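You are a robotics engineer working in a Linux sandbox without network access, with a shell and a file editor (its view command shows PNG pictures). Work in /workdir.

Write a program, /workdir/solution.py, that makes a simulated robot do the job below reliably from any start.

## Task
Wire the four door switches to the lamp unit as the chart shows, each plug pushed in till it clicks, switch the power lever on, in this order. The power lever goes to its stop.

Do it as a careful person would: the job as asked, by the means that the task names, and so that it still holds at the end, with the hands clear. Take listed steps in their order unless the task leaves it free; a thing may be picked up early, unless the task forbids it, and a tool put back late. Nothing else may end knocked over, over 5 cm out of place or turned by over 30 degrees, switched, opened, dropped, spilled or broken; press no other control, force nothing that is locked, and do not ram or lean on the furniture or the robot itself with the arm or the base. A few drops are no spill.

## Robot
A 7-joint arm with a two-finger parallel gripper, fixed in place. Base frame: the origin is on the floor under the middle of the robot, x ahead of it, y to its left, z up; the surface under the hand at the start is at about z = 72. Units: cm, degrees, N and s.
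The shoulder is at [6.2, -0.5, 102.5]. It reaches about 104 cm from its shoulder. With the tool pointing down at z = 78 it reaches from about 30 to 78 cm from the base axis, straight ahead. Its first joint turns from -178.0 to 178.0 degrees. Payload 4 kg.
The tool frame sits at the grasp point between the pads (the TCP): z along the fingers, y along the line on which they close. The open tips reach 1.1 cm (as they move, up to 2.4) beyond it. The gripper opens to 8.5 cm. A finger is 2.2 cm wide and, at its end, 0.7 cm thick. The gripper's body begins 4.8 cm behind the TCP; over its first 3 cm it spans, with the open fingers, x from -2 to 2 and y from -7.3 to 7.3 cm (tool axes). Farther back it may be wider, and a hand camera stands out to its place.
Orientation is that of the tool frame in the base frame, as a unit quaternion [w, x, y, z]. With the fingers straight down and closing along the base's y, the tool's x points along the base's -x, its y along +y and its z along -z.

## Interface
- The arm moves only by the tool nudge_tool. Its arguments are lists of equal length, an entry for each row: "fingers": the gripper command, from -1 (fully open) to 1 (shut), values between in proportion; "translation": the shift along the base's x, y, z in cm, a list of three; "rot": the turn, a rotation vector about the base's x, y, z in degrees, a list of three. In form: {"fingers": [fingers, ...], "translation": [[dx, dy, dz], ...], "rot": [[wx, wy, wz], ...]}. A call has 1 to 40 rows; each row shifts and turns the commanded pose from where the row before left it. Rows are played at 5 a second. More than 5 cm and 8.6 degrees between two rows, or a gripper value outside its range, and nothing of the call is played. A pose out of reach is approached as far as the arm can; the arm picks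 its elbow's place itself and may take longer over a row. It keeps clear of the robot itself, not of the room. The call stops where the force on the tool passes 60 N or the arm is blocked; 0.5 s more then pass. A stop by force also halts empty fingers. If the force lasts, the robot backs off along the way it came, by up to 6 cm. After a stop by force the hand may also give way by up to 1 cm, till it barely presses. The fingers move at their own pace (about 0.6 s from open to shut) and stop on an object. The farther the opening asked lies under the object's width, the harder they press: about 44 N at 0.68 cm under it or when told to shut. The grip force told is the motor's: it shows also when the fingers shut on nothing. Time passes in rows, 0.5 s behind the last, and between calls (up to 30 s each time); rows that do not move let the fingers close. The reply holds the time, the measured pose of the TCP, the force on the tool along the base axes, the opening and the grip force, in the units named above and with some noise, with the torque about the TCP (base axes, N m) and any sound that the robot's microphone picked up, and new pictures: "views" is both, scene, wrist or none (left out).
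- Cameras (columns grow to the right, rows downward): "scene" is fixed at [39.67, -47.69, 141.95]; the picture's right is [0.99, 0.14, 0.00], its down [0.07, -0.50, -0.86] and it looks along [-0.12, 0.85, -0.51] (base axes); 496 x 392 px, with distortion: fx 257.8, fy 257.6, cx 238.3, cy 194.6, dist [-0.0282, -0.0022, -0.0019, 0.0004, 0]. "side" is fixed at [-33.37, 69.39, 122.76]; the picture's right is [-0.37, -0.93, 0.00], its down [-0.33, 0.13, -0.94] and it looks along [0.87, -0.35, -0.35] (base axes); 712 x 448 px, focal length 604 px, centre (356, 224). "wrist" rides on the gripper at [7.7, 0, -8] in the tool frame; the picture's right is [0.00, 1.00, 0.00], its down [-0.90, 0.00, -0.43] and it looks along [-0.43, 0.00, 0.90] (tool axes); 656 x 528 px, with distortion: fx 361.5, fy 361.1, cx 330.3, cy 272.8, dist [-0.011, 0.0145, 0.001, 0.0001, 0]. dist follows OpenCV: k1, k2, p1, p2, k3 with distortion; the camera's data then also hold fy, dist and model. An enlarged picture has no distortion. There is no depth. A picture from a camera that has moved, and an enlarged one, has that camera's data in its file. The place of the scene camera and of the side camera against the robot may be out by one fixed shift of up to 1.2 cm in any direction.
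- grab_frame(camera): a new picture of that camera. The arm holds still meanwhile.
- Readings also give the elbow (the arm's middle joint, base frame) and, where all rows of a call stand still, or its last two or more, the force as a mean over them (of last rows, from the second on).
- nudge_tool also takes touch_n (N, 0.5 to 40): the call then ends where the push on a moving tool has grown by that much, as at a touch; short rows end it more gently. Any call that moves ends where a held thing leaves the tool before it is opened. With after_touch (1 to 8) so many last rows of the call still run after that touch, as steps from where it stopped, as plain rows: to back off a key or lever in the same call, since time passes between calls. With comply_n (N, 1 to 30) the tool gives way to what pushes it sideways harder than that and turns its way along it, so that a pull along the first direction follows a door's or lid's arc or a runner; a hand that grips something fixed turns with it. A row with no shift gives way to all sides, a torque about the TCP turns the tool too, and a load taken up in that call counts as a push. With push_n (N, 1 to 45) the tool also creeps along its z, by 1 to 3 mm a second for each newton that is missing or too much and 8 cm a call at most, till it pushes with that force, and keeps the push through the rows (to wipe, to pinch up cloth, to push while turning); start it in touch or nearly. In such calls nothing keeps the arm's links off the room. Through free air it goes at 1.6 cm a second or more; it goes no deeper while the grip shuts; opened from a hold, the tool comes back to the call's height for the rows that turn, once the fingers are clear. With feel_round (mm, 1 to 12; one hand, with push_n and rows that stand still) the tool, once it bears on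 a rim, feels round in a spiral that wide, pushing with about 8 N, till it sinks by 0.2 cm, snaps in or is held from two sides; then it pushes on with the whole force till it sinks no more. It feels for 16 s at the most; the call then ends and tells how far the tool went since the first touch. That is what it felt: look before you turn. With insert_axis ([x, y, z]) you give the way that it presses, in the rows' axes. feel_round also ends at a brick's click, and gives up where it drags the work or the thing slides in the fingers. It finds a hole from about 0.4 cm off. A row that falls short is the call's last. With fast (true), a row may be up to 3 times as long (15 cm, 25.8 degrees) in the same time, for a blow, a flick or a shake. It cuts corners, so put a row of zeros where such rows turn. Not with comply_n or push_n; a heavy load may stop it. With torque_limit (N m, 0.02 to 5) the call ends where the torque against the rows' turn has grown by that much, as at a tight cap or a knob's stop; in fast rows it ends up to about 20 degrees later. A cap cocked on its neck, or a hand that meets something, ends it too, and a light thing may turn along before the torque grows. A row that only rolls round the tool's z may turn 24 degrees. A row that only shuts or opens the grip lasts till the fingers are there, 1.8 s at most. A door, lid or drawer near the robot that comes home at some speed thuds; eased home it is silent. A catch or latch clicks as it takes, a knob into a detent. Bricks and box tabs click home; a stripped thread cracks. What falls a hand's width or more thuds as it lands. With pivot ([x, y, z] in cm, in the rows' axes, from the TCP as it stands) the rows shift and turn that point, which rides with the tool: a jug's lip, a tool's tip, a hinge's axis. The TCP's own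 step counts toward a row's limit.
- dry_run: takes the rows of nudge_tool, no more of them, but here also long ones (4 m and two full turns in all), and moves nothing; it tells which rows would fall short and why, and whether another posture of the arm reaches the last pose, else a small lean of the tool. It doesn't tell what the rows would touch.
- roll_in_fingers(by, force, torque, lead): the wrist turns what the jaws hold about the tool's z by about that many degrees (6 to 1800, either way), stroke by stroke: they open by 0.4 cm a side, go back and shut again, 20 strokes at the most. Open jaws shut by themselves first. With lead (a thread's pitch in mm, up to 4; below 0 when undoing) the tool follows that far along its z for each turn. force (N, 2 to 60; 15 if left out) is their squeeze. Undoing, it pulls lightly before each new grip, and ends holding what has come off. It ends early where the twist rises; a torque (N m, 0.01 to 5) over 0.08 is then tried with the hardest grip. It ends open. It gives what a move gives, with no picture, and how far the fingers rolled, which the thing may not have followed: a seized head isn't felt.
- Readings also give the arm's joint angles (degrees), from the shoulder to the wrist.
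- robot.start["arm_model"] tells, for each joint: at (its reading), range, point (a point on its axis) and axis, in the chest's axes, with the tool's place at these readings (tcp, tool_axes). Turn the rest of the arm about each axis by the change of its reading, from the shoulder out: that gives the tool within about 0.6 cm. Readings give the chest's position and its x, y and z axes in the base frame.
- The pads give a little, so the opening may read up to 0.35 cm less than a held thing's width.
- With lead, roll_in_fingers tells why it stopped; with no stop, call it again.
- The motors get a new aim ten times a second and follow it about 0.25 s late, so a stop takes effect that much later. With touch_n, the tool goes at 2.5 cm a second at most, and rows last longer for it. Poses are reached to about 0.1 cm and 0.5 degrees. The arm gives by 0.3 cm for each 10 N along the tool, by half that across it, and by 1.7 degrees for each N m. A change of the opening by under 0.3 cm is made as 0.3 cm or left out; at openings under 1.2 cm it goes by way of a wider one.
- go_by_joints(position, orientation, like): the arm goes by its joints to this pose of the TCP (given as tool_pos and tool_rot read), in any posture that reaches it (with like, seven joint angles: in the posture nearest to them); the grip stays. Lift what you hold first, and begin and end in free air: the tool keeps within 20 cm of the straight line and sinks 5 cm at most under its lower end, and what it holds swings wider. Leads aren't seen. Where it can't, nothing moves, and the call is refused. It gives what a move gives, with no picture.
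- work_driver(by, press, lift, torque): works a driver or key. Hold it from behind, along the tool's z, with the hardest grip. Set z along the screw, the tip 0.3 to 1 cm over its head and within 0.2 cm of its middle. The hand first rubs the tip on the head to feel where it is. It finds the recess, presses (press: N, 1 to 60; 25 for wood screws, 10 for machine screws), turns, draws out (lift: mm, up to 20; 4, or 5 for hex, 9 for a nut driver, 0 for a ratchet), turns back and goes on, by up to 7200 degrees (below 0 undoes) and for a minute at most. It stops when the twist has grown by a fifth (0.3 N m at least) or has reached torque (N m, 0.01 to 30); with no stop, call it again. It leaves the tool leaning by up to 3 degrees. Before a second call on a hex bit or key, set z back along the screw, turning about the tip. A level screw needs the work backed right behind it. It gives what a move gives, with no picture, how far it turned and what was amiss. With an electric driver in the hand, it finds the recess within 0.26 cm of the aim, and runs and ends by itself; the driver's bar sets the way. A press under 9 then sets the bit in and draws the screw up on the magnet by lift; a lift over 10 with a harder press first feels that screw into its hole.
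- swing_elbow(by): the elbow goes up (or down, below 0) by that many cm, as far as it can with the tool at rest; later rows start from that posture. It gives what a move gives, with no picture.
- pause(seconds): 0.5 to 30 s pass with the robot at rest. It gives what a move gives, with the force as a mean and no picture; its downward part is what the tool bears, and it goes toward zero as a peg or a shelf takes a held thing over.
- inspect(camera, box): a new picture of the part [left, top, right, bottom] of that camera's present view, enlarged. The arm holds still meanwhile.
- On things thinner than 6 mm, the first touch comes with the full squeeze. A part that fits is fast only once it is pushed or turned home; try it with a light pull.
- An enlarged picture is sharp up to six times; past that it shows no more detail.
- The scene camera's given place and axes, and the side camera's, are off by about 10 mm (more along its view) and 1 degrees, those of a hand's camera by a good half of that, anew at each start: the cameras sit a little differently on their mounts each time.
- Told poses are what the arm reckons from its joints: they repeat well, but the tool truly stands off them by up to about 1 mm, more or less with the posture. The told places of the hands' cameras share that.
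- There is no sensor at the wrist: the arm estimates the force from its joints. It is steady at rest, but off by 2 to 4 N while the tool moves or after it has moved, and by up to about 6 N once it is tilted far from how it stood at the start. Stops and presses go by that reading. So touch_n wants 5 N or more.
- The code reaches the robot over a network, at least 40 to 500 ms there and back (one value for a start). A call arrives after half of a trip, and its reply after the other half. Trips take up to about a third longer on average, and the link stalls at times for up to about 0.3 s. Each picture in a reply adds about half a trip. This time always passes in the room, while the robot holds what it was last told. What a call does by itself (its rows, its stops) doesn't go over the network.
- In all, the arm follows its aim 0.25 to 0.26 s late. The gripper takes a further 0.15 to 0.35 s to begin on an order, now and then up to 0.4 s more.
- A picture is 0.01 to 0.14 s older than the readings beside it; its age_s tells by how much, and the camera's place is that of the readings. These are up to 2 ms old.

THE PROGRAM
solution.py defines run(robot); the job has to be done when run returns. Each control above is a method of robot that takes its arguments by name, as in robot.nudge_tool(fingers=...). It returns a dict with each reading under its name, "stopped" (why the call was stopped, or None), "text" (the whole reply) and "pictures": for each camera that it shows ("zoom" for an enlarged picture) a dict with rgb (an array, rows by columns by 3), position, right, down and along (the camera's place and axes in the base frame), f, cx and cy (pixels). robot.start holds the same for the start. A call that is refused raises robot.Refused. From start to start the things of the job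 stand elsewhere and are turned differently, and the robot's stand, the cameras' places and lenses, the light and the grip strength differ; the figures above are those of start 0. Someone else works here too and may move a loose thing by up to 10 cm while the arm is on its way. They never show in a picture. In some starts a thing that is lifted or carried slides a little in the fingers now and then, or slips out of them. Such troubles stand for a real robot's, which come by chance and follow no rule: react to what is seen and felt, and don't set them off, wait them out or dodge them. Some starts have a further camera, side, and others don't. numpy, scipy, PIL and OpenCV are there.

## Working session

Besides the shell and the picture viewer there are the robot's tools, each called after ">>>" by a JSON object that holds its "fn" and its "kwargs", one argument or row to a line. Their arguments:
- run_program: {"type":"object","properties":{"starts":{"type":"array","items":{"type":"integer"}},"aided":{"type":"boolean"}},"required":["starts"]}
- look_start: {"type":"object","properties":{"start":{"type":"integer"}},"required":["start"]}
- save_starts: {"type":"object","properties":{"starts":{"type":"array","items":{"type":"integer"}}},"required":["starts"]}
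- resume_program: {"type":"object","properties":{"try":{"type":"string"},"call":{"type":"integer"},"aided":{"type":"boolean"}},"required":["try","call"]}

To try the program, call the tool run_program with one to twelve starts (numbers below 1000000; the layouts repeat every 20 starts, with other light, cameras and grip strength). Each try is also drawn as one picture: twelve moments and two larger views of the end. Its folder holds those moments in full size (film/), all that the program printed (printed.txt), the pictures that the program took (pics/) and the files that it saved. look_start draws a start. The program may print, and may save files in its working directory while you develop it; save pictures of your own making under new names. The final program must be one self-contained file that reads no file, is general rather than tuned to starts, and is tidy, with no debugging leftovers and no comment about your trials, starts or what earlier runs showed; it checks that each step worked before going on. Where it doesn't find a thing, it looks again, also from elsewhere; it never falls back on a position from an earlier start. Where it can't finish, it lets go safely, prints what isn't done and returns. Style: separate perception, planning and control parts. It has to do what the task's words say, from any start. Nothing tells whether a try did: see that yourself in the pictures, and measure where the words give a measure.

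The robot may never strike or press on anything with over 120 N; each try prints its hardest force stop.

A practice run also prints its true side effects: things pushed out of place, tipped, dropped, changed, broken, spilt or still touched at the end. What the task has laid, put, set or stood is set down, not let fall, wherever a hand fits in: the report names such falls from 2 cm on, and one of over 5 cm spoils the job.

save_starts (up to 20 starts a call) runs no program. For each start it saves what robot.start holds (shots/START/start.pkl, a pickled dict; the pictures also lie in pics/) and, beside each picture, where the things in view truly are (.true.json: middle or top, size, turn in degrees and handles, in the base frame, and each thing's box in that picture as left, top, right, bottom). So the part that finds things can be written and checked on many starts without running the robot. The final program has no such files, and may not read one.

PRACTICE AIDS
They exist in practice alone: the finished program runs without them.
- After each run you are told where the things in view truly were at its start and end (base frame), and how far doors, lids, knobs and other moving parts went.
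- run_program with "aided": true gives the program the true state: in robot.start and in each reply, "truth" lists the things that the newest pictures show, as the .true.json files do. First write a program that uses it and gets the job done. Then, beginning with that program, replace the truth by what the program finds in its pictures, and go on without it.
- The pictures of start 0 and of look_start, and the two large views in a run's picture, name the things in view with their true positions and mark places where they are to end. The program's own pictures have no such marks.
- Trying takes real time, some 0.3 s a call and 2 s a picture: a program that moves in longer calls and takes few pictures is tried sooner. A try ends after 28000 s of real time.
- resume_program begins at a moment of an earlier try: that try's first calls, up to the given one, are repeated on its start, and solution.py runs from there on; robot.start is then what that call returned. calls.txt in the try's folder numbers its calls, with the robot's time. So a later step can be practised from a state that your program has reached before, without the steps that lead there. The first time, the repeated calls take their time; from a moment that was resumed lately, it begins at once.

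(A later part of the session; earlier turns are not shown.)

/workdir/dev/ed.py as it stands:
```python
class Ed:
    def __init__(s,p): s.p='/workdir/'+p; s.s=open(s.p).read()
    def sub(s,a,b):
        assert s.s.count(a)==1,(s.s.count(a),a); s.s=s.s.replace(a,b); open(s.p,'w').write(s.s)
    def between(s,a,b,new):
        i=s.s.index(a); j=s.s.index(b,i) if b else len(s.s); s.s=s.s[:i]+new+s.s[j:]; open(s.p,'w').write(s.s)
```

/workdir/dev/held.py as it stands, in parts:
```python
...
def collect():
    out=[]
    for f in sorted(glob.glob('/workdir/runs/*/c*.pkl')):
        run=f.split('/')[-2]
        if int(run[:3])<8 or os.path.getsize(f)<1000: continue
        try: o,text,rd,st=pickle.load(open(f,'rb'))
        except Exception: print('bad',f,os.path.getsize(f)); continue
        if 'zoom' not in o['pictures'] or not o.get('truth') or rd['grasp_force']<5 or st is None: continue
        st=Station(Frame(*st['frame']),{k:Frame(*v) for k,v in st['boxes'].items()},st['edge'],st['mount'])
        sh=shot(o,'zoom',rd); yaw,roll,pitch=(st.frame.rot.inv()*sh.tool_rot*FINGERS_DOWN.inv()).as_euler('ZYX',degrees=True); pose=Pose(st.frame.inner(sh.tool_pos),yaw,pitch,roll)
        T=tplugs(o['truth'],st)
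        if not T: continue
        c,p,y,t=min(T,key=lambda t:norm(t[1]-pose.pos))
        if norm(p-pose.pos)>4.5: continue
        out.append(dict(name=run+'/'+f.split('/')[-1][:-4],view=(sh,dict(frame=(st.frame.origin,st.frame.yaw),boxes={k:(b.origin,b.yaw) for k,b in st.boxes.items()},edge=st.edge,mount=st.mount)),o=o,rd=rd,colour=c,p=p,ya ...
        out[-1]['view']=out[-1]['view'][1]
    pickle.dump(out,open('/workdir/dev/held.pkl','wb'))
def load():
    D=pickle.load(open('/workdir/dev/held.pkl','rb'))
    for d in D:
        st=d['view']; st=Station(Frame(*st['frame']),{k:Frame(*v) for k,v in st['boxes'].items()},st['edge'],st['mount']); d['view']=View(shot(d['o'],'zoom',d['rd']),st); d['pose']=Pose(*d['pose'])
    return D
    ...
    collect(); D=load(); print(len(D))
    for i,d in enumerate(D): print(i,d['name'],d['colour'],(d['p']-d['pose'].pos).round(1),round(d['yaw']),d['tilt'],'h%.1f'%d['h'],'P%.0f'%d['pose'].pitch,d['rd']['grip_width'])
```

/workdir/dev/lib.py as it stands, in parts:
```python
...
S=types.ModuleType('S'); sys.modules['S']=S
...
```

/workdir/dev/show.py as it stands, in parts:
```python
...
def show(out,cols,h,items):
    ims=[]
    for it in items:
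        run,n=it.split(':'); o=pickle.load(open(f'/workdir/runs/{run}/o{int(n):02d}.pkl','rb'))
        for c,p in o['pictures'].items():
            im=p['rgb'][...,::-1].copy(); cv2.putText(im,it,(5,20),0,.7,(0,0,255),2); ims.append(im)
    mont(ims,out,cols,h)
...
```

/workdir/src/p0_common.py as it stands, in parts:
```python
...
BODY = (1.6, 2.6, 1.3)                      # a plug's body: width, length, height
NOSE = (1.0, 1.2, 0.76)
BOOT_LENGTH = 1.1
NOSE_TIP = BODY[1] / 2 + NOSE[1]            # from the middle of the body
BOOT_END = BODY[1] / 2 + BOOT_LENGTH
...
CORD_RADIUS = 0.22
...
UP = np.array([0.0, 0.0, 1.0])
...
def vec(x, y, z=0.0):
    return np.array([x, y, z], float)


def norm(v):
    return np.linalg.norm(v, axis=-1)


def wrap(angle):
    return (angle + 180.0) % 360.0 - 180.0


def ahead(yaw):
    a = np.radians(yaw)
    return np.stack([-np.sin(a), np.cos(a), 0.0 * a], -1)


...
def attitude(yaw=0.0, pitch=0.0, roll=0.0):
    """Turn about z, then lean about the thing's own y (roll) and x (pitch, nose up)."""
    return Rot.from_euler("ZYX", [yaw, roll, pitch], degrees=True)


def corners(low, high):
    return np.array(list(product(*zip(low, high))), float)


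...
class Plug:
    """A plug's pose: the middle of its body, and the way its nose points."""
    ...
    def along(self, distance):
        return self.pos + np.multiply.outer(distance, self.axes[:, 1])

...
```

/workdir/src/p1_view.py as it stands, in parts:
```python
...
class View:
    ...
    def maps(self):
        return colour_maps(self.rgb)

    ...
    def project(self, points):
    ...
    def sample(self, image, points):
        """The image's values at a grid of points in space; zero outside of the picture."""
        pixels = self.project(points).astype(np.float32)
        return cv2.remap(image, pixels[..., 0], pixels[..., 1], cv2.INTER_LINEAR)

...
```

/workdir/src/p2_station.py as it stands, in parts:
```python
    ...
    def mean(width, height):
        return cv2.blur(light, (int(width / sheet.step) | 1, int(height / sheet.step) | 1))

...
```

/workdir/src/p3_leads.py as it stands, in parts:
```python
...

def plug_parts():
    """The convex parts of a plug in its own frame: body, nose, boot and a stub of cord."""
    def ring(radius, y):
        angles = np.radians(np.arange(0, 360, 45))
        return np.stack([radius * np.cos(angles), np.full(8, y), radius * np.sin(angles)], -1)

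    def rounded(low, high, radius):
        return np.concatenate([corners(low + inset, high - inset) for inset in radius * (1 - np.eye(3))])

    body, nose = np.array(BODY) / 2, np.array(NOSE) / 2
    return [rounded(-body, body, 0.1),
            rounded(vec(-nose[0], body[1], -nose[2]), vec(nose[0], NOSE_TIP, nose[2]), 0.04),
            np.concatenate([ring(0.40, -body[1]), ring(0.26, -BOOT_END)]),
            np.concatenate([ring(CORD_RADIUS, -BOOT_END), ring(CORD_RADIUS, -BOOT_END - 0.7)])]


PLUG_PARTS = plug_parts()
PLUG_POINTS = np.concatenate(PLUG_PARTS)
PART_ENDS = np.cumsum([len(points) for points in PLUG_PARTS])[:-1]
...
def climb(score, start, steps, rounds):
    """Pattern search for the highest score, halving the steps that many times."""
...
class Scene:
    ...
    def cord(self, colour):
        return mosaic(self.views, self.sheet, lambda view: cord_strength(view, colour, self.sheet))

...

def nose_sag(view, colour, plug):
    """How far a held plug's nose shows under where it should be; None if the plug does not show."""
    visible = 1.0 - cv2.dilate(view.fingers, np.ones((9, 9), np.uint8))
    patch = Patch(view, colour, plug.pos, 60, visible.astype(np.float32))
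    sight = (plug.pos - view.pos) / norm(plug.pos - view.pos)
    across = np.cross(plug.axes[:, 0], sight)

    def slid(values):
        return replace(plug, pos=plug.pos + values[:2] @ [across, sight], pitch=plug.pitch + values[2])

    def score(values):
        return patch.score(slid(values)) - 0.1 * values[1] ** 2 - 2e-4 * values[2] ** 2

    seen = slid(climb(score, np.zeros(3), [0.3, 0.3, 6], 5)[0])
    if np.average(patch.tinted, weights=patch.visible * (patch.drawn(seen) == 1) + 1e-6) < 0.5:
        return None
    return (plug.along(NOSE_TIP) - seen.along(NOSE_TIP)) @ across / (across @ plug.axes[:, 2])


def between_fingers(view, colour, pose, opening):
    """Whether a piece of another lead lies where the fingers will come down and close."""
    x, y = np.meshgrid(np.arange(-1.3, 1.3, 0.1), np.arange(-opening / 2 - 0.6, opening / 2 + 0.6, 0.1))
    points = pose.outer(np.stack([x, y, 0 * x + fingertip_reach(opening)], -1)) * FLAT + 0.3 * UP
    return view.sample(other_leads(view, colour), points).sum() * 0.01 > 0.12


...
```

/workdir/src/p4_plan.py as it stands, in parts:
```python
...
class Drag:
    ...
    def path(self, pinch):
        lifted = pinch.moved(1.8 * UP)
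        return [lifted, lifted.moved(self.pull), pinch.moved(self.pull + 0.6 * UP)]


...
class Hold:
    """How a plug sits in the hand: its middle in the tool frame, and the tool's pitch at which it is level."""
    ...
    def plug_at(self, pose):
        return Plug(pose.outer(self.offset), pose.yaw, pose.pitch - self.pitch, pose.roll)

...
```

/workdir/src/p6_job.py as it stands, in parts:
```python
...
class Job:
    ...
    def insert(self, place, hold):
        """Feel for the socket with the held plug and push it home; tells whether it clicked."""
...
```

View /tmp/a.png

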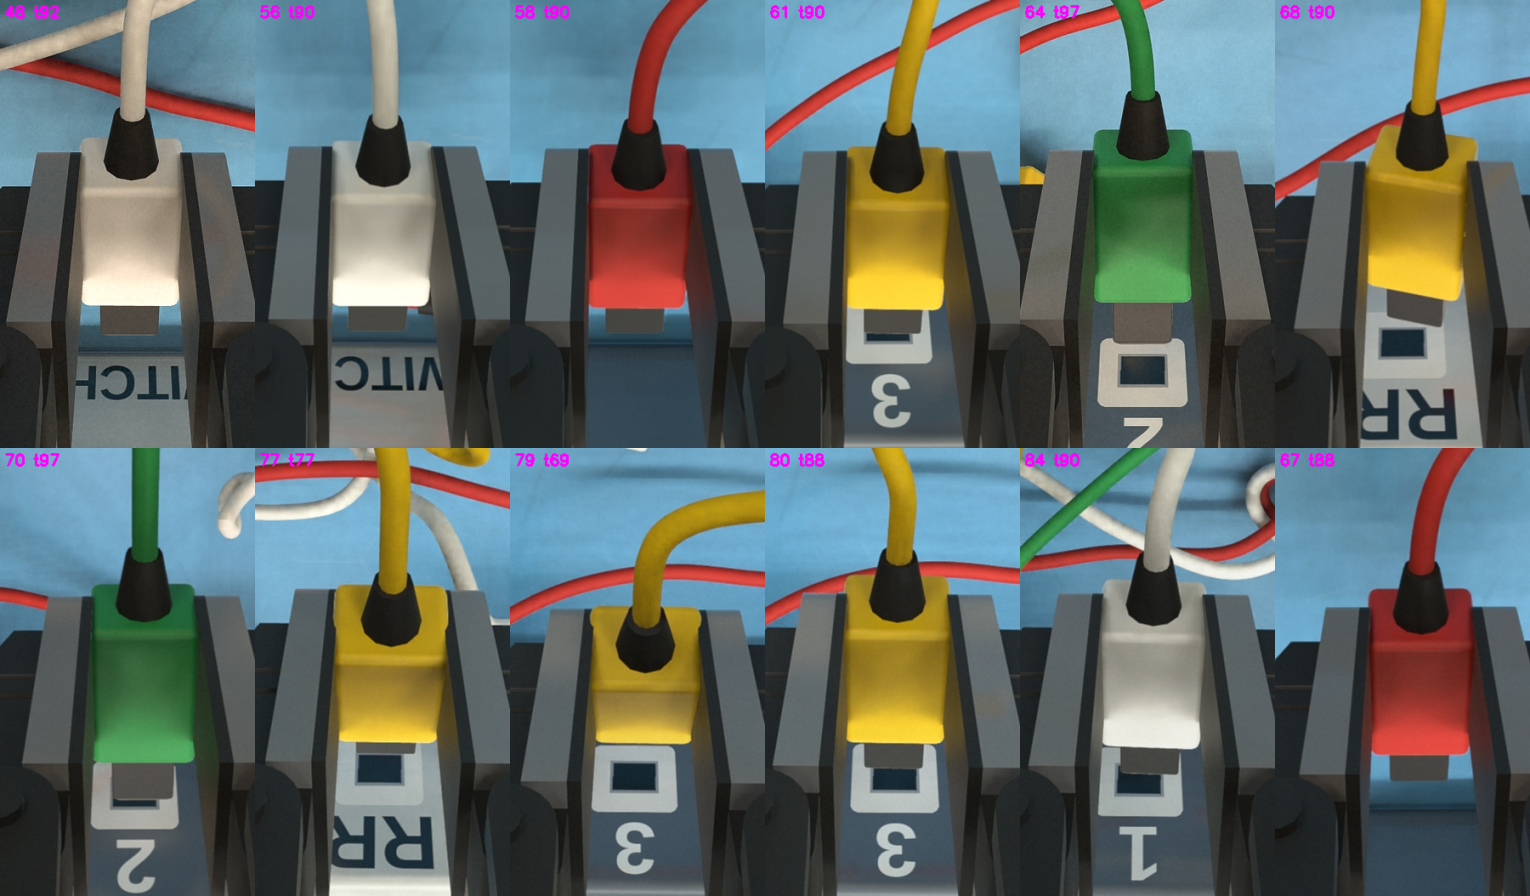

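```bash
cd /workdir; cat > /tmp/edit3.py <<'EOF'
import sys; sys.path.insert(0,'/workdir/dev')
from ed import Ed
e=Ed('src/p3_leads.py')
e.between('def nose_sag(','def between_fingers(','''def outlines(view, plug):
    """For the body, the nose and the boot of a plug seen from behind: pixels on its visible outline, and normals."""
    pixels = np.split(view.project(PLUG_POINTS @ plug.axes.T + plug.pos).astype(np.float32), PART_ENDS)
    hulls = [cv2.convexHull(part)[:, 0] for part in pixels]
    sides = [np.roll(hull, -1, 0) - hull for hull in hulls]
    normals = [side[:, ::-1] * (1, -1) / (norm(side)[:, None] + 1e-6) for side in sides]
    found = []
    for part, cover in ((0, 2), (1, 0), (2, 3)):
        runs = np.r_[0, np.cumsum(norm(sides[part]))]
        steps = np.linspace(0, runs[-1], 80, endpoint=False)
        index = np.searchsorted(runs, steps, "right") - 1
        points = hulls[part][index] + sides[part][index] * ((steps - runs[index]) / np.diff(runs)[index])[:, None]
        free = ((points[:, None] - hulls[cover]) * normals[cover]).sum(-1).max(1) > 2.0
        found.append((points[free], normals[part][index][free]))
    return found


def held_plug(view, colour, expected):
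    """The pose of the plug in the fingers, fitted to the edges in an enlarged view; None if it does not show."""
    sight = (expected.pos - view.pos) / norm(expected.pos - view.pos)
    axes = np.array([np.cross(expected.axes[:, 0], sight), sight, expected.axes[:, 0]])

    def plug(values):
        return replace(expected, pos=expected.pos + values[:3] @ axes, pitch=expected.pitch + values[3])

    def scorer(blur):
        image = cv2.GaussianBlur(np.sqrt(view.rgb.astype(np.float32)), (0, 0), blur)

        def score(values):
            total = -0.02 * (values[:3] ** 2).sum() - 2e-5 * values[3] ** 2
            for (points, normals), weight in zip(outlines(view, plug(values)), (1.0, 0.5, 0.6)):
                if len(points):
                    pairs = np.float32([points - blur * normals, points + blur * normals])
                    inner, outer = cv2.remap(image, pairs, None, cv2.INTER_LINEAR)
                    total += weight * (np.tanh(norm(inner - outer) / CONTRAST) - 0.3).sum() / 80
            return total

        return score

    starts = sorted(product(np.arange(-0.6, 0.61, 0.1), (-0.5, 0, 0.5), (0,), range(-24, 25, 6)),
                    key=lambda values, score=scorer(4.0): score(np.array(values)))[-4:]
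    fits = [climb(scorer(3.0), start, [0.06, 0.3, 0.05, 3], 2)[0] for start in starts]
    seen = plug(max((climb(scorer(1.3), fit, [0.02, 0.12, 0.02, 1.5], 3) for fit in fits), key=lambda fit: fit[1])[0])
    top = seen.pos + np.mgrid[-0.5:0.6:0.25, -1:1.1:0.25].T @ seen.axes.T[:2] + BODY[2] / 2 * seen.axes[:, 2]
    return seen if view.sample(view.maps[colour], top).mean() > 0.4 else None


CONTRAST = 3.0


''')
EOF
python3 /tmp/edit3.py; cd dev; cat > t10.py <<'EOF'
from held import *
import time
D=load(); R=[]; ims=[]
for a in sys.argv[1:]:
    if '=' in a: exec(a,S.__dict__)
for i,d in enumerate(D):
    if abs(d['rd']['grip_width']-1.6)>.045: continue
    pose=d['pose']; p=d['p']; yaw=d['yaw']; tilt=d['tilt']-90
    if abs(wrap(yaw-pose.yaw))>90: p=p+1.2*ahead(yaw); yaw=wrap(yaw+180)
    c=p+0.6*ahead(yaw); true=Plug(c,yaw,tilt); true=replace(true,pos=true.along(-.6))
    exp=Hold(vec(-.45,0,2.2),pose.pitch).plug_at(pose); t=time.time()
    s=held_plug(d['view'],d['colour'],exp)
    if s is None: print(i,'none'); continue
    e=(s.along(2.5)-true.along(2.5))@attitude(pose.yaw).as_matrix(); R.append([i,*e,s.pitch-tilt,tilt])
    if abs(e[2]-.1)>.17 or abs(s.pitch-tilt)>2.5 or abs(tilt)>2: print(i,d['name'],d['colour'],e,'pitch %.1f'%s.pitch,tilt)
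    if i in (48,56,58,61,64,70,77,79,80,84,67,78):
        im=d['view'].rgb[...,::-1].copy()
        for pts,_ in outlines(d['view'],s):
            for q in pts: cv2.circle(im,tuple(int(round(v)) for v in q),1,(255,0,255),-1)
        ims.append(im[80:420,218:438])
R=np.array(R); print(len(R),np.median(R[:,1:5],0),R[:,1:5].std(0),round(time.time()-t,1))
cv2.imwrite('/tmp/a.png',np.vstack([np.hstack(ims[:6]),np.hstack(ims[6:12])]))
EOF
python3 t10.py
```

```text
0 010_start26/c038 white [-0.   -0.03 -0.14] pitch -1.5 0
1 010_start26/c041 white [-0.18  0.44 -0.29] pitch 3.8 0
2 012_start26/c010 white [ 0.03 -0.   -0.19] pitch -0.8 1
3 012_start26/c013 white [-0.12  0.39 -0.28] pitch 3.0 0
4 014_start21/c038 white [-0.03  0.18 -0.08] pitch -1.5 0
5 014_start21/c040 white [ 0.11  0.51 -0.21] pitch 1.1 -1
7 014_start21/c057 white [ 0.06  0.36 -0.14] pitch 4.5 3
18 014_start21/c228 white [ 0.19  0.35 -0.27] pitch -1.5 0
19 014_start21/c230 white [ 0.17  0.31 -0.22] pitch -1.5 0
22 014_start21/c268 red [ 0.05  0.07 -0.15] pitch -1.1 0
23 014_start21/c270 red [ 0.07  0.28 -0.08] pitch 0.8 0
24 014_start21/c285 yellow [ 0.03  0.38 -0.21] pitch -0.4 0
25 014_start21/c288 yellow [ 0.12  0.39 -0.18] pitch 1.5 0
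26 014_start21/c332 yellow [ 0.14 -0.13  0.01] pitch -2.6 0
28 014_start21/c350 green [ 0.12  0.41 -0.29] pitch 0.8 1
29 014_start21/c352 green [ 0.11  0.34 -0.21] pitch 0.8 1
30 014_start26/c038 white [-0.05  0.46 -0.25] pitch 2.6 0
31 014_start26/c040 white [-0.06  0.52 -0.33] pitch 3.4 0
33 014_start26/c059 white [-0.1   0.46 -0.29] pitch 3.0 0
34 014_start26/c074 red [-0.14  0.04 -0.11] pitch -1.5 0
38 014_start26/c111 yellow [-0.13  0.12 -0.23] pitch -0.8 0
39 014_start26/c113 yellow [ 0.02  0.18 -0.24] pitch -0.4 0
40 014_start26/c170 yellow [-0.04  0.22 -0.3 ] pitch -0.4 0
41 014_start26/c173 yellow [-0.09  0.44 -0.19] pitch 3.4 0
42 014_start26/c205 yellow [-0.11  0.15 -0.1 ] pitch -1.1 0
43 014_start26/c207 yellow [-0.    0.23 -0.2 ] pitch 0.0 0
44 014_start26/c223 green [-0.08  0.47 -0.34] pitch 0.0 0
45 014_start26/c226 green [-0.11  0.15 -0.13] pitch -0.8 0
46 014_start26/c247 green [-0.06  0.33 -0.4 ] pitch 0.0 0
47 014_start26/c249 green [-0.1   0.28 -0.26] pitch 0.0 0
48 015_start21/c051 white [ 0.07  0.33 -0.07] pitch 3.0 2
49 015_start21/c068 white [ 0.13  0.41 -0.1 ] pitch 1.5 0
51 015_start21/c111 red [0.09 0.4  0.05] pitch 8.6 0
56 015_start40/c061 white [ 0.12  0.27 -0.16] pitch 1.5 0
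57 015_start40/c079 white [ 0.07  0.26 -0.21] pitch 1.1 0
61 015_start40/c306 yellow [ 0.06  0.05 -0.07] pitch 0.8 0
63 015_start40/c357 green [ 0.15 -0.   -0.11] pitch -1.5 0
64 016_start21/c017 green [ 0.05  0.25 -0.18] pitch 6.8 7
65 019_start42/c074 white [-0.17  0.06  1.45] pitch 21.0 0
66 019_start42/c090 white [ 0.25  0.61 -0.44] pitch -5.2 0
67 019_start42/c113 red [ 0.07 -0.35 -0.31] pitch -22.9 -2
68 019_start42/c254 yellow [-0.08  0.43 -0.13] pitch 3.0 0
70 019_start42/c460 green [0.04 0.36 0.34] pitch 0.0 7
71 019_start42/c535 green [-0.01 -0.13  0.17] pitch -6.0 -3
73 019_start42/c960 red [0.18 0.5  0.26] pitch 33.8 3
74 019_start44/c116 white [-0.1   0.51 -0.16] pitch 3.8 0
75 019_start44/c272 red [-0.13  0.6  -0.09] pitch 6.4 1
77 019_start44/c331 yellow [-0.1   0.11  0.02] pitch -12.4 -13
78 019_start44/c395 yellow [-0.01  0.3  -0.12] pitch 0.0 0
79 019_start44/c443 yellow [-0.01  0.11  0.01] pitch -21.0 -21
80 019_start44/c484 yellow [ 0.03  0.5  -0.11] pitch 1.1 -2
81 019_start44/c525 green [ 0.05  0.46 -0.15] pitch 2.6 0
84 019_start44/c622 white [-0.11  0.59 -0.22] pitch 3.8 0
75 [ 0.03  0.23 -0.11  0.  ] [0.1  0.2  0.23 5.35] 0.5
```

View /tmp/a.png

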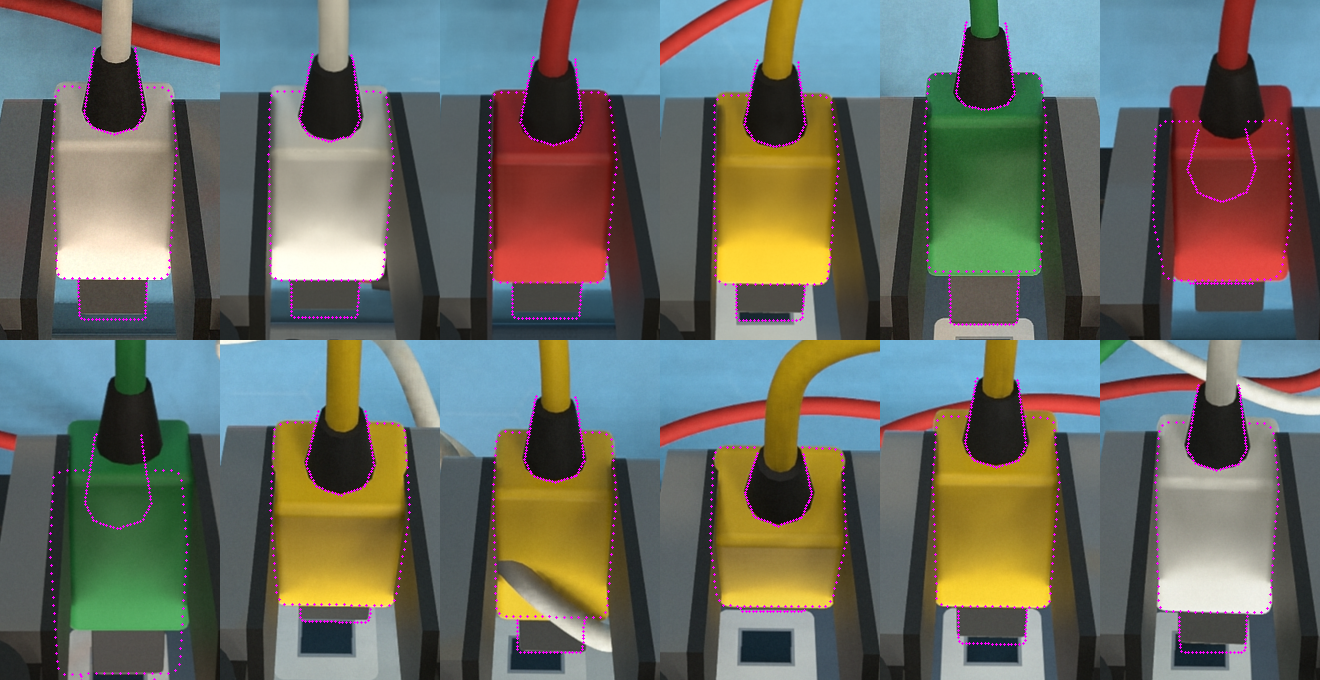

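```bash
cd /workdir/dev; cat > t11.py <<'EOF'
from held import *
from scipy.optimize import minimize
D=load()
def parts(x):
    L,H,r,nl,nw,nh,bl,r0,r1,W=x
    def ring(radius,y):
        a=np.radians(np.arange(0,360,30)); return np.stack([radius*np.cos(a),np.full(12,y),radius*np.sin(a)],-1)
    ball=np.array([p for p in product((-1,0,1),repeat=3) if any(p)],float); ball/=norm(ball)[:,None]
    oct_=np.array([p for p in product((0,1),repeat=3) if any(p)],float); oct_/=norm(oct_)[:,None]
    def rounded(low,high,r):
        mid=(low+high)/2; half=(high-low)/2-r
        return (mid+corners(-np.ones(3),np.ones(3))[:,None]*(half+r*oct_)).reshape(-1,3)
    b=vec(W,L,H)/2
    P=[rounded(-b,b,r),rounded(vec(-nw/2,L/2-.1,-nh/2),vec(nw/2,L/2+nl,nh/2),.04),np.concatenate([ring(r0,-L/2),ring(r1,-L/2-bl)]),np.concatenate([ring(.22,-L/2-bl),ring(.22,-L/2-bl-.7)])]
    S.PLUG_POINTS=np.concatenate(P); S.PART_ENDS=np.cumsum([len(p) for p in P])[:-1]
items=[]
for i in (1,5,7,21,23,25,29,31,35,37,41,45,48,49,51,52,54,56,58,60,62,64,65,67,70,71,74,75,77,79,80,82,84):
    d=D[i]; pose=d['pose']; p=d['p']; yaw=d['yaw']; tilt=d['tilt']-90
    if abs(wrap(yaw-pose.yaw))>90: p=p+1.2*ahead(yaw); yaw=wrap(yaw+180)
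    true=Plug(p+0.6*ahead(yaw),pose.yaw,tilt); true=replace(true,pos=true.along(-.6)+.08*UP)
    im=[cv2.GaussianBlur(np.sqrt(d['view'].rgb.astype(np.float32)),(0,0),b) for b in (3,1.3)]
    items.append([d['view'],true,im,np.zeros(3)])
def sc(it,v,k):
    view,true,ims,_=it; blur=(3,1.3)[k]; tot=-.1*(v**2).sum()
    sight=(true.pos-view.pos)/norm(true.pos-view.pos); ax=np.array([np.cross(true.axes[:,0],sight),sight,true.axes[:,0]])
    for (pts,n),w in zip(outlines(view,replace(true,pos=true.pos+v@ax)),(1,.5,.6)):
        if len(pts):
            a,b=cv2.remap(ims[k],np.float32([pts-blur*n,pts+blur*n]),None,cv2.INTER_LINEAR); tot+=w*(np.tanh(norm(a-b)/3)-.3).sum()/80
    return tot
x=np.array([2.6,1.3,.12,1.2,1.,.76,1.,.42,.28,1.6])
for k in (0,0,1,1,1):
    parts(x)
    for it in items:
        if k==0: it[3]=max((np.array([a,0,b]) for a in np.arange(-.3,.31,.05) for b in np.arange(-.25,.26,.05)),key=lambda v:sc(it,v,0))
        it[3]=climb(lambda v:sc(it,v,k),it[3],[.03,.1,.03],3)[0]
    def f(y): parts(y); return np.mean([sc(it,it[3],k) for it in items])
    x,top=climb(f,x,[0,0,.03,.04,.03,.04,.04,.02,.02,0] if k==0 else [.02,.02,.03,.04,.03,.04,.04,.02,.02,.0],2); V=np.array([it[3] for it in items]); print(x.round(3).tolist(),round(top,3),V.mean(0),V.std(0))
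EOF
python3 t11.py
```

```text
[2.6, 1.3, 0.09, 1.2, 1.015, 0.72, 0.96, 0.41, 0.28, 1.6] 0.775 [-0.    0.25  0.  ] [0.06 0.09 0.1 ]
[2.6, 1.3, 0.09, 1.22, 1.015, 0.68, 0.96, 0.41, 0.28, 1.6] 0.783 [-0.   0.3  0. ] [0.06 0.08 0.1 ]
[2.66, 1.3, 0.105, 1.18, 1.015, 0.68, 0.88, 0.42, 0.28, 1.6] 0.609 [-0.   0.3  0. ] [0.06 0.09 0.1 ]
[2.67, 1.3, 0.105, 1.18, 1.03, 0.68, 0.88, 0.42, 0.28, 1.6] 0.623 [-0.    0.36  0.  ] [0.06 0.1  0.1 ]
[2.68, 1.3, 0.105, 1.18, 1.03, 0.68, 0.92, 0.42, 0.28, 1.6] 0.628 [-0.    0.39  0.  ] [0.06 0.1  0.1 ]
```

```bash
cd /workdir/dev; sed -i 's/tot=-.1\*(v\*\*2).sum()/tot=-.1*(v**2).sum()-3*v[1]**2/; s/.02,.02,0\] if k==0/.02,.02,.02] if k==0/; s/.02,.02,.0\],2)/.02,.02,.02],2)/; s/^x=np.array.*/x=np.array([2.6,1.3,.1,1.15,1.,.68,.9,.41,.28,1.56])/' t11.py; python3 t11.py; python3 -c "
import json,glob
T=json.load(open(glob.glob('/workdir/shots/1/pics/*wrist*.true.json')[0])); T=T if isinstance(T,list) else list(T.values())[0]
print([t for t in T if 'plug' in t['name']][:1])"
```

```text
[2.6, 1.3, 0.13, 1.15, 0.985, 0.68, 0.9, 0.41, 0.28, 1.53] 0.802 [-0.    0.02  0.01] [0.06 0.01 0.1 ]
[2.6, 1.3, 0.13, 1.15, 0.985, 0.68, 0.9, 0.41, 0.28, 1.53] 0.804 [-0.  0.  0.] [0.06 0.01 0.1 ]
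[2.61, 1.31, 0.13, 1.13, 1.0, 0.68, 0.82, 0.41, 0.28, 1.53] 0.653 [-0.    0.01  0.  ] [0.06 0.03 0.1 ]
[2.61, 1.31, 0.13, 1.13, 1.0, 0.66, 0.82, 0.41, 0.28, 1.53] 0.658 [-0.    0.02  0.  ] [0.06 0.03 0.09]
[2.61, 1.31, 0.13, 1.13, 1.0, 0.66, 0.82, 0.41, 0.28, 1.53] 0.659 [-0.    0.01  0.  ] [0.06 0.02 0.09]Traceback (most recent call last):
  File "<string>", line 4, in <module>
    print([t for t in T if 'plug' in t['name']][:1])
                      ^
TypeError: 'float' object is not iterable
```

```bash
cd /workdir; cat > /tmp/edit4.py <<'EOF'
import sys; sys.path.insert(0,'/workdir/dev')
from ed import Ed
e=Ed('src/p3_leads.py')
e.between('def plug_parts(','PLUG_PARTS =','''def plug_parts():
    """The convex parts of a plug in its own frame, as they show: body, nose, boot and a stub of cord."""
    def ring(radius, y):
        return radius * ahead(np.arange(0, 360, 30))[:, [0, 2, 1]] + vec(0, y)

    def rounded(middle, size, radius):
        bulges = corners((0, 0, 0), (1, 1, 1))[1:]
        octant = np.array(size) / 2 - radius + radius * bulges / norm(bulges)[:, None]
        return (corners((-1, -1, -1), (1, 1, 1))[:, None] * octant).reshape(-1, 3) + vec(0, middle)

    return [rounded(0.0, BODY - vec(0.07, 0), 0.13),
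            rounded(NOSE_TIP - NOSE[1] / 2 - 0.07, NOSE, 0.04),
            np.concatenate([ring(0.41, -BODY[1] / 2), ring(0.28, -BOOT_END)]),
            np.concatenate([ring(CORD_RADIUS, -BOOT_END), ring(CORD_RADIUS, -BOOT_END - 0.7)])]


''')
e.between('    starts = sorted(product(np.arange(-0.6','    fits =','''    rough = scorer(4.0)
    aside = max(np.arange(-0.3, 0.31, 0.04), key=lambda x: max(rough(np.array([v, 0, x, 0])) for v in np.arange(-0.4, 0.41, 0.1)))
    starts = sorted(product(np.arange(-0.6, 0.61, 0.1), (-0.5, 0, 0.5), [aside], range(-24, 25, 6)),
                    key=lambda values: rough(np.array(values)))[-4:]
''')
e.sub("total = -0.02 * (values[:3] ** 2).sum() - 2e-5 * values[3] ** 2","total = -PRIOR * (values[:2] ** 2).sum() - 2e-5 * values[3] ** 2")
e.sub("CONTRAST = 3.0","CONTRAST = 3.0\nPRIOR = 0.05")
e=Ed('src/p0_common.py')
e.sub("NOSE = (1.0, 1.2, 0.76)","NOSE = (1.0, 1.2, 0.67)"); e.sub("BOOT_LENGTH = 1.1","BOOT_LENGTH = 0.85")
e=Ed('dev/t10.py'); e.sub("abs(e[2]-.1)>.17 or abs(s.pitch-tilt)>2.5 or abs(tilt)>2","abs(e[2]-.08)>.2 or abs(s.pitch-tilt)>2.5 or abs(tilt)>3")
EOF
python3 /tmp/edit4.py; cd dev; python3 t10.py; python3 t10.py PRIOR=0.2 | tail -8;  python3 t10.py CONTRAST=6 | tail -8
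```

```text
64 016_start21/c017 green [ 0.07 -0.    0.11] pitch 6.8 7
68 019_start42/c254 yellow [-0.06 -0.02  0.28] pitch 2.2 0
70 019_start42/c460 green [-0.11  0.1   0.09] pitch 7.9 7
77 019_start44/c331 yellow [-0.1   0.13  0.09] pitch -10.9 -13
79 019_start44/c443 yellow [-0.03  0.14  0.06] pitch -19.5 -21
75 [-0.    0.02  0.05  0.  ] [0.1  0.08 0.06 0.74] 0.5
64 016_start21/c017 green [ 0.07 -0.    0.11] pitch 6.8 7
68 019_start42/c254 yellow [-0.15 -0.07  0.31] pitch 1.5 0
70 019_start42/c460 green [-0.11  0.11  0.07] pitch 7.9 7
77 019_start44/c331 yellow [-0.1   0.2   0.05] pitch -10.5 -13
79 019_start44/c443 yellow [-0.03  0.17  0.03] pitch -19.5 -21
75 [-0.    0.03  0.05  0.  ] [0.1  0.09 0.07 0.74] 0.9
64 016_start21/c017 green [0.07 0.01 0.1 ] pitch 6.8 7
68 019_start42/c254 yellow [-0.17  0.19  0.18] pitch 3.8 0
70 019_start42/c460 green [-0.11  0.1   0.09] pitch 7.9 7
77 019_start44/c331 yellow [-0.1   0.13  0.09] pitch -10.9 -13
79 019_start44/c443 yellow [-0.03  0.09  0.08] pitch -19.9 -21
75 [0.   0.03 0.06 0.  ] [0.1  0.08 0.05 0.78] 0.6
```

```bash
cd /workdir; cat > /tmp/edit5.py <<'EOF'
import sys; sys.path.insert(0,'/workdir/dev')
from ed import Ed
e=Ed('src/p3_leads.py')
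e.between('def held_plug(','def between_fingers(','''def held_plug(view, colour, expected):
    """The pose of the plug in the fingers, fitted to the edges in an enlarged view; None if it does not show."""
    sight = (expected.pos - view.pos) / norm(expected.pos - view.pos)
    sideways = ahead(expected.yaw - 90)
    axes = np.array([np.cross(sideways, sight), sight, sideways])

    def plug(values):
        return Plug(expected.pos + values[:3] @ axes, expected.yaw, *values[3:])

    def scorer(blur):
        image = cv2.GaussianBlur(np.sqrt(view.rgb.astype(np.float32)), (0, 0), blur)

        def score(values):
            total = -0.05 * norm(values[:2]) ** 2 - 2e-5 * norm(values[3:]) ** 2
            for (points, normals), weight in zip(outlines(view, plug(values)), (1.0, 0.5, 0.6)):
                if len(points):
                    pairs = np.float32([points - blur * normals, points + blur * normals])
                    inner, outer = cv2.remap(image, pairs, None, cv2.INTER_LINEAR)
                    total += weight * (np.tanh(norm(inner - outer) / 4) - 0.25).sum() / 80
            return total

        return score

    rough, finer, finest = scorer(4.0), scorer(3.0), scorer(1.3)
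    along, aside = np.arange(-0.6, 0.61, 0.1), np.arange(-0.3, 0.31, 0.06)
    _, _, aside, _, roll = max(np.array(list(product(along, [0], aside, [0], range(-24, 25, 6)))), key=rough)
    starts = sorted(np.array(list(product(along, (-0.5, 0, 0.5), [aside], range(-24, 25, 6), [roll]))), key=rough)
    fits = [climb(finer, start, [0.06, 0.3, 0.05, 3, 4], 2)[0] for start in starts[-4:]]
    seen = plug(max((climb(finest, fit, [0.02, 0.12, 0.02, 1.5, 1.5], 3) for fit in fits), key=lambda fit: fit[1])[0])
    top = seen.pos + np.mgrid[-0.5:0.6:0.25, -1:1.1:0.25].T @ seen.axes.T[:2] + BODY[2] / 2 * seen.axes[:, 2]
    return seen if view.sample(view.maps[colour], top).mean() > 0.4 else None


''')
e=Ed('dev/t10.py'); e.sub("    if abs(d['rd']['grip_width']-1.6)>.045: continue\n",""); e.sub("or abs(tilt)>3","or abs(tilt)>3 or abs(s.roll)>2.5 or d['rd']['grip_width']>1.62"); e.sub("'pitch %.1f'%s.pitch,tilt","'pitch %.1f'%s.pitch,tilt,'roll %.1f'%s.roll,'h%.1f'%d['h'],d['rd']['grip_width']")
e.sub("(48,56,58,61,64,70,77,79,80,84,67,78)","(9,13,15,19,23,68,72,81,77,79,70,78)")
EOF
python3 /tmp/edit5.py; cd dev; python3 t10.py
```

```text
8 014_start21/c084 white [ 0.16 -0.08  0.06] pitch -1.5 0 roll 6.4 h1.5 1.68
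9 014_start21/c086 white [ 0.16 -0.06  0.05] pitch -1.1 0 roll 6.0 h1.6 1.68
10 014_start21/c112 white [ 0.19 -0.04  0.06] pitch -1.1 0 roll 7.1 h1.6 1.68
11 014_start21/c114 white [0.18 0.06 0.07] pitch -0.4 0 roll 6.8 h1.5 1.68
12 014_start21/c141 white [0.18 0.11 0.06] pitch -0.8 0 roll 11.2 h1.6 1.73
13 014_start21/c143 white [0.2  0.04 0.03] pitch -0.4 0 roll 10.5 h1.6 1.73
14 014_start21/c171 white [0.21 0.11 0.01] pitch -0.8 0 roll 11.6 h1.7 1.73
15 014_start21/c173 white [ 0.22 -0.04  0.07] pitch -1.5 0 roll 11.6 h1.7 1.73
16 014_start21/c199 white [ 0.16 -0.02  0.07] pitch -1.5 0 roll 11.6 h1.6 1.73
17 014_start21/c201 white [ 0.17  0.16 -0.07] pitch 0.0 0 roll 9.0 h1.6 1.73
18 014_start21/c228 white [ 0.19 -0.    0.06] pitch -1.5 0 roll 5.6 h1.5 1.63
19 014_start21/c230 white [0.16 0.09 0.02] pitch -0.8 0 roll 5.5 h1.6 1.63
22 014_start21/c268 red [ 0.06 -0.13  0.06] pitch -0.4 0 roll -0.8 h1.4 1.63
23 014_start21/c270 red [0.09 0.02 0.07] pitch -0.4 0 roll -1.6 h1.4 1.63
64 016_start21/c017 green [0.06 0.02 0.11] pitch 7.1 7 roll -0.8 h1.8 1.6
68 019_start42/c254 yellow [-0.15  0.01  0.16] pitch 0.8 0 roll 15.0 h1.7 1.64
70 019_start42/c460 green [-0.11  0.13  0.07] pitch 8.2 7 roll 0.8 h1.8 1.6
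72 019_start42/c719 yellow [-0.22  0.02  0.16] pitch 0.0 0 roll -2.1 h1.4 1.64
77 019_start44/c331 yellow [-0.09  0.06  0.13] pitch -11.2 -13 roll -0.4 h2.1 1.6
79 019_start44/c443 yellow [-0.03  0.1   0.07] pitch -19.9 -21 roll 0.0 h2.6 1.6
81 019_start44/c525 green [0.05 0.02 0.1 ] pitch 0.0 0 roll 5.6 h1.5 1.63
85 [0.04 0.02 0.06 0.  ] [0.11 0.07 0.05 0.78] 1.5
```

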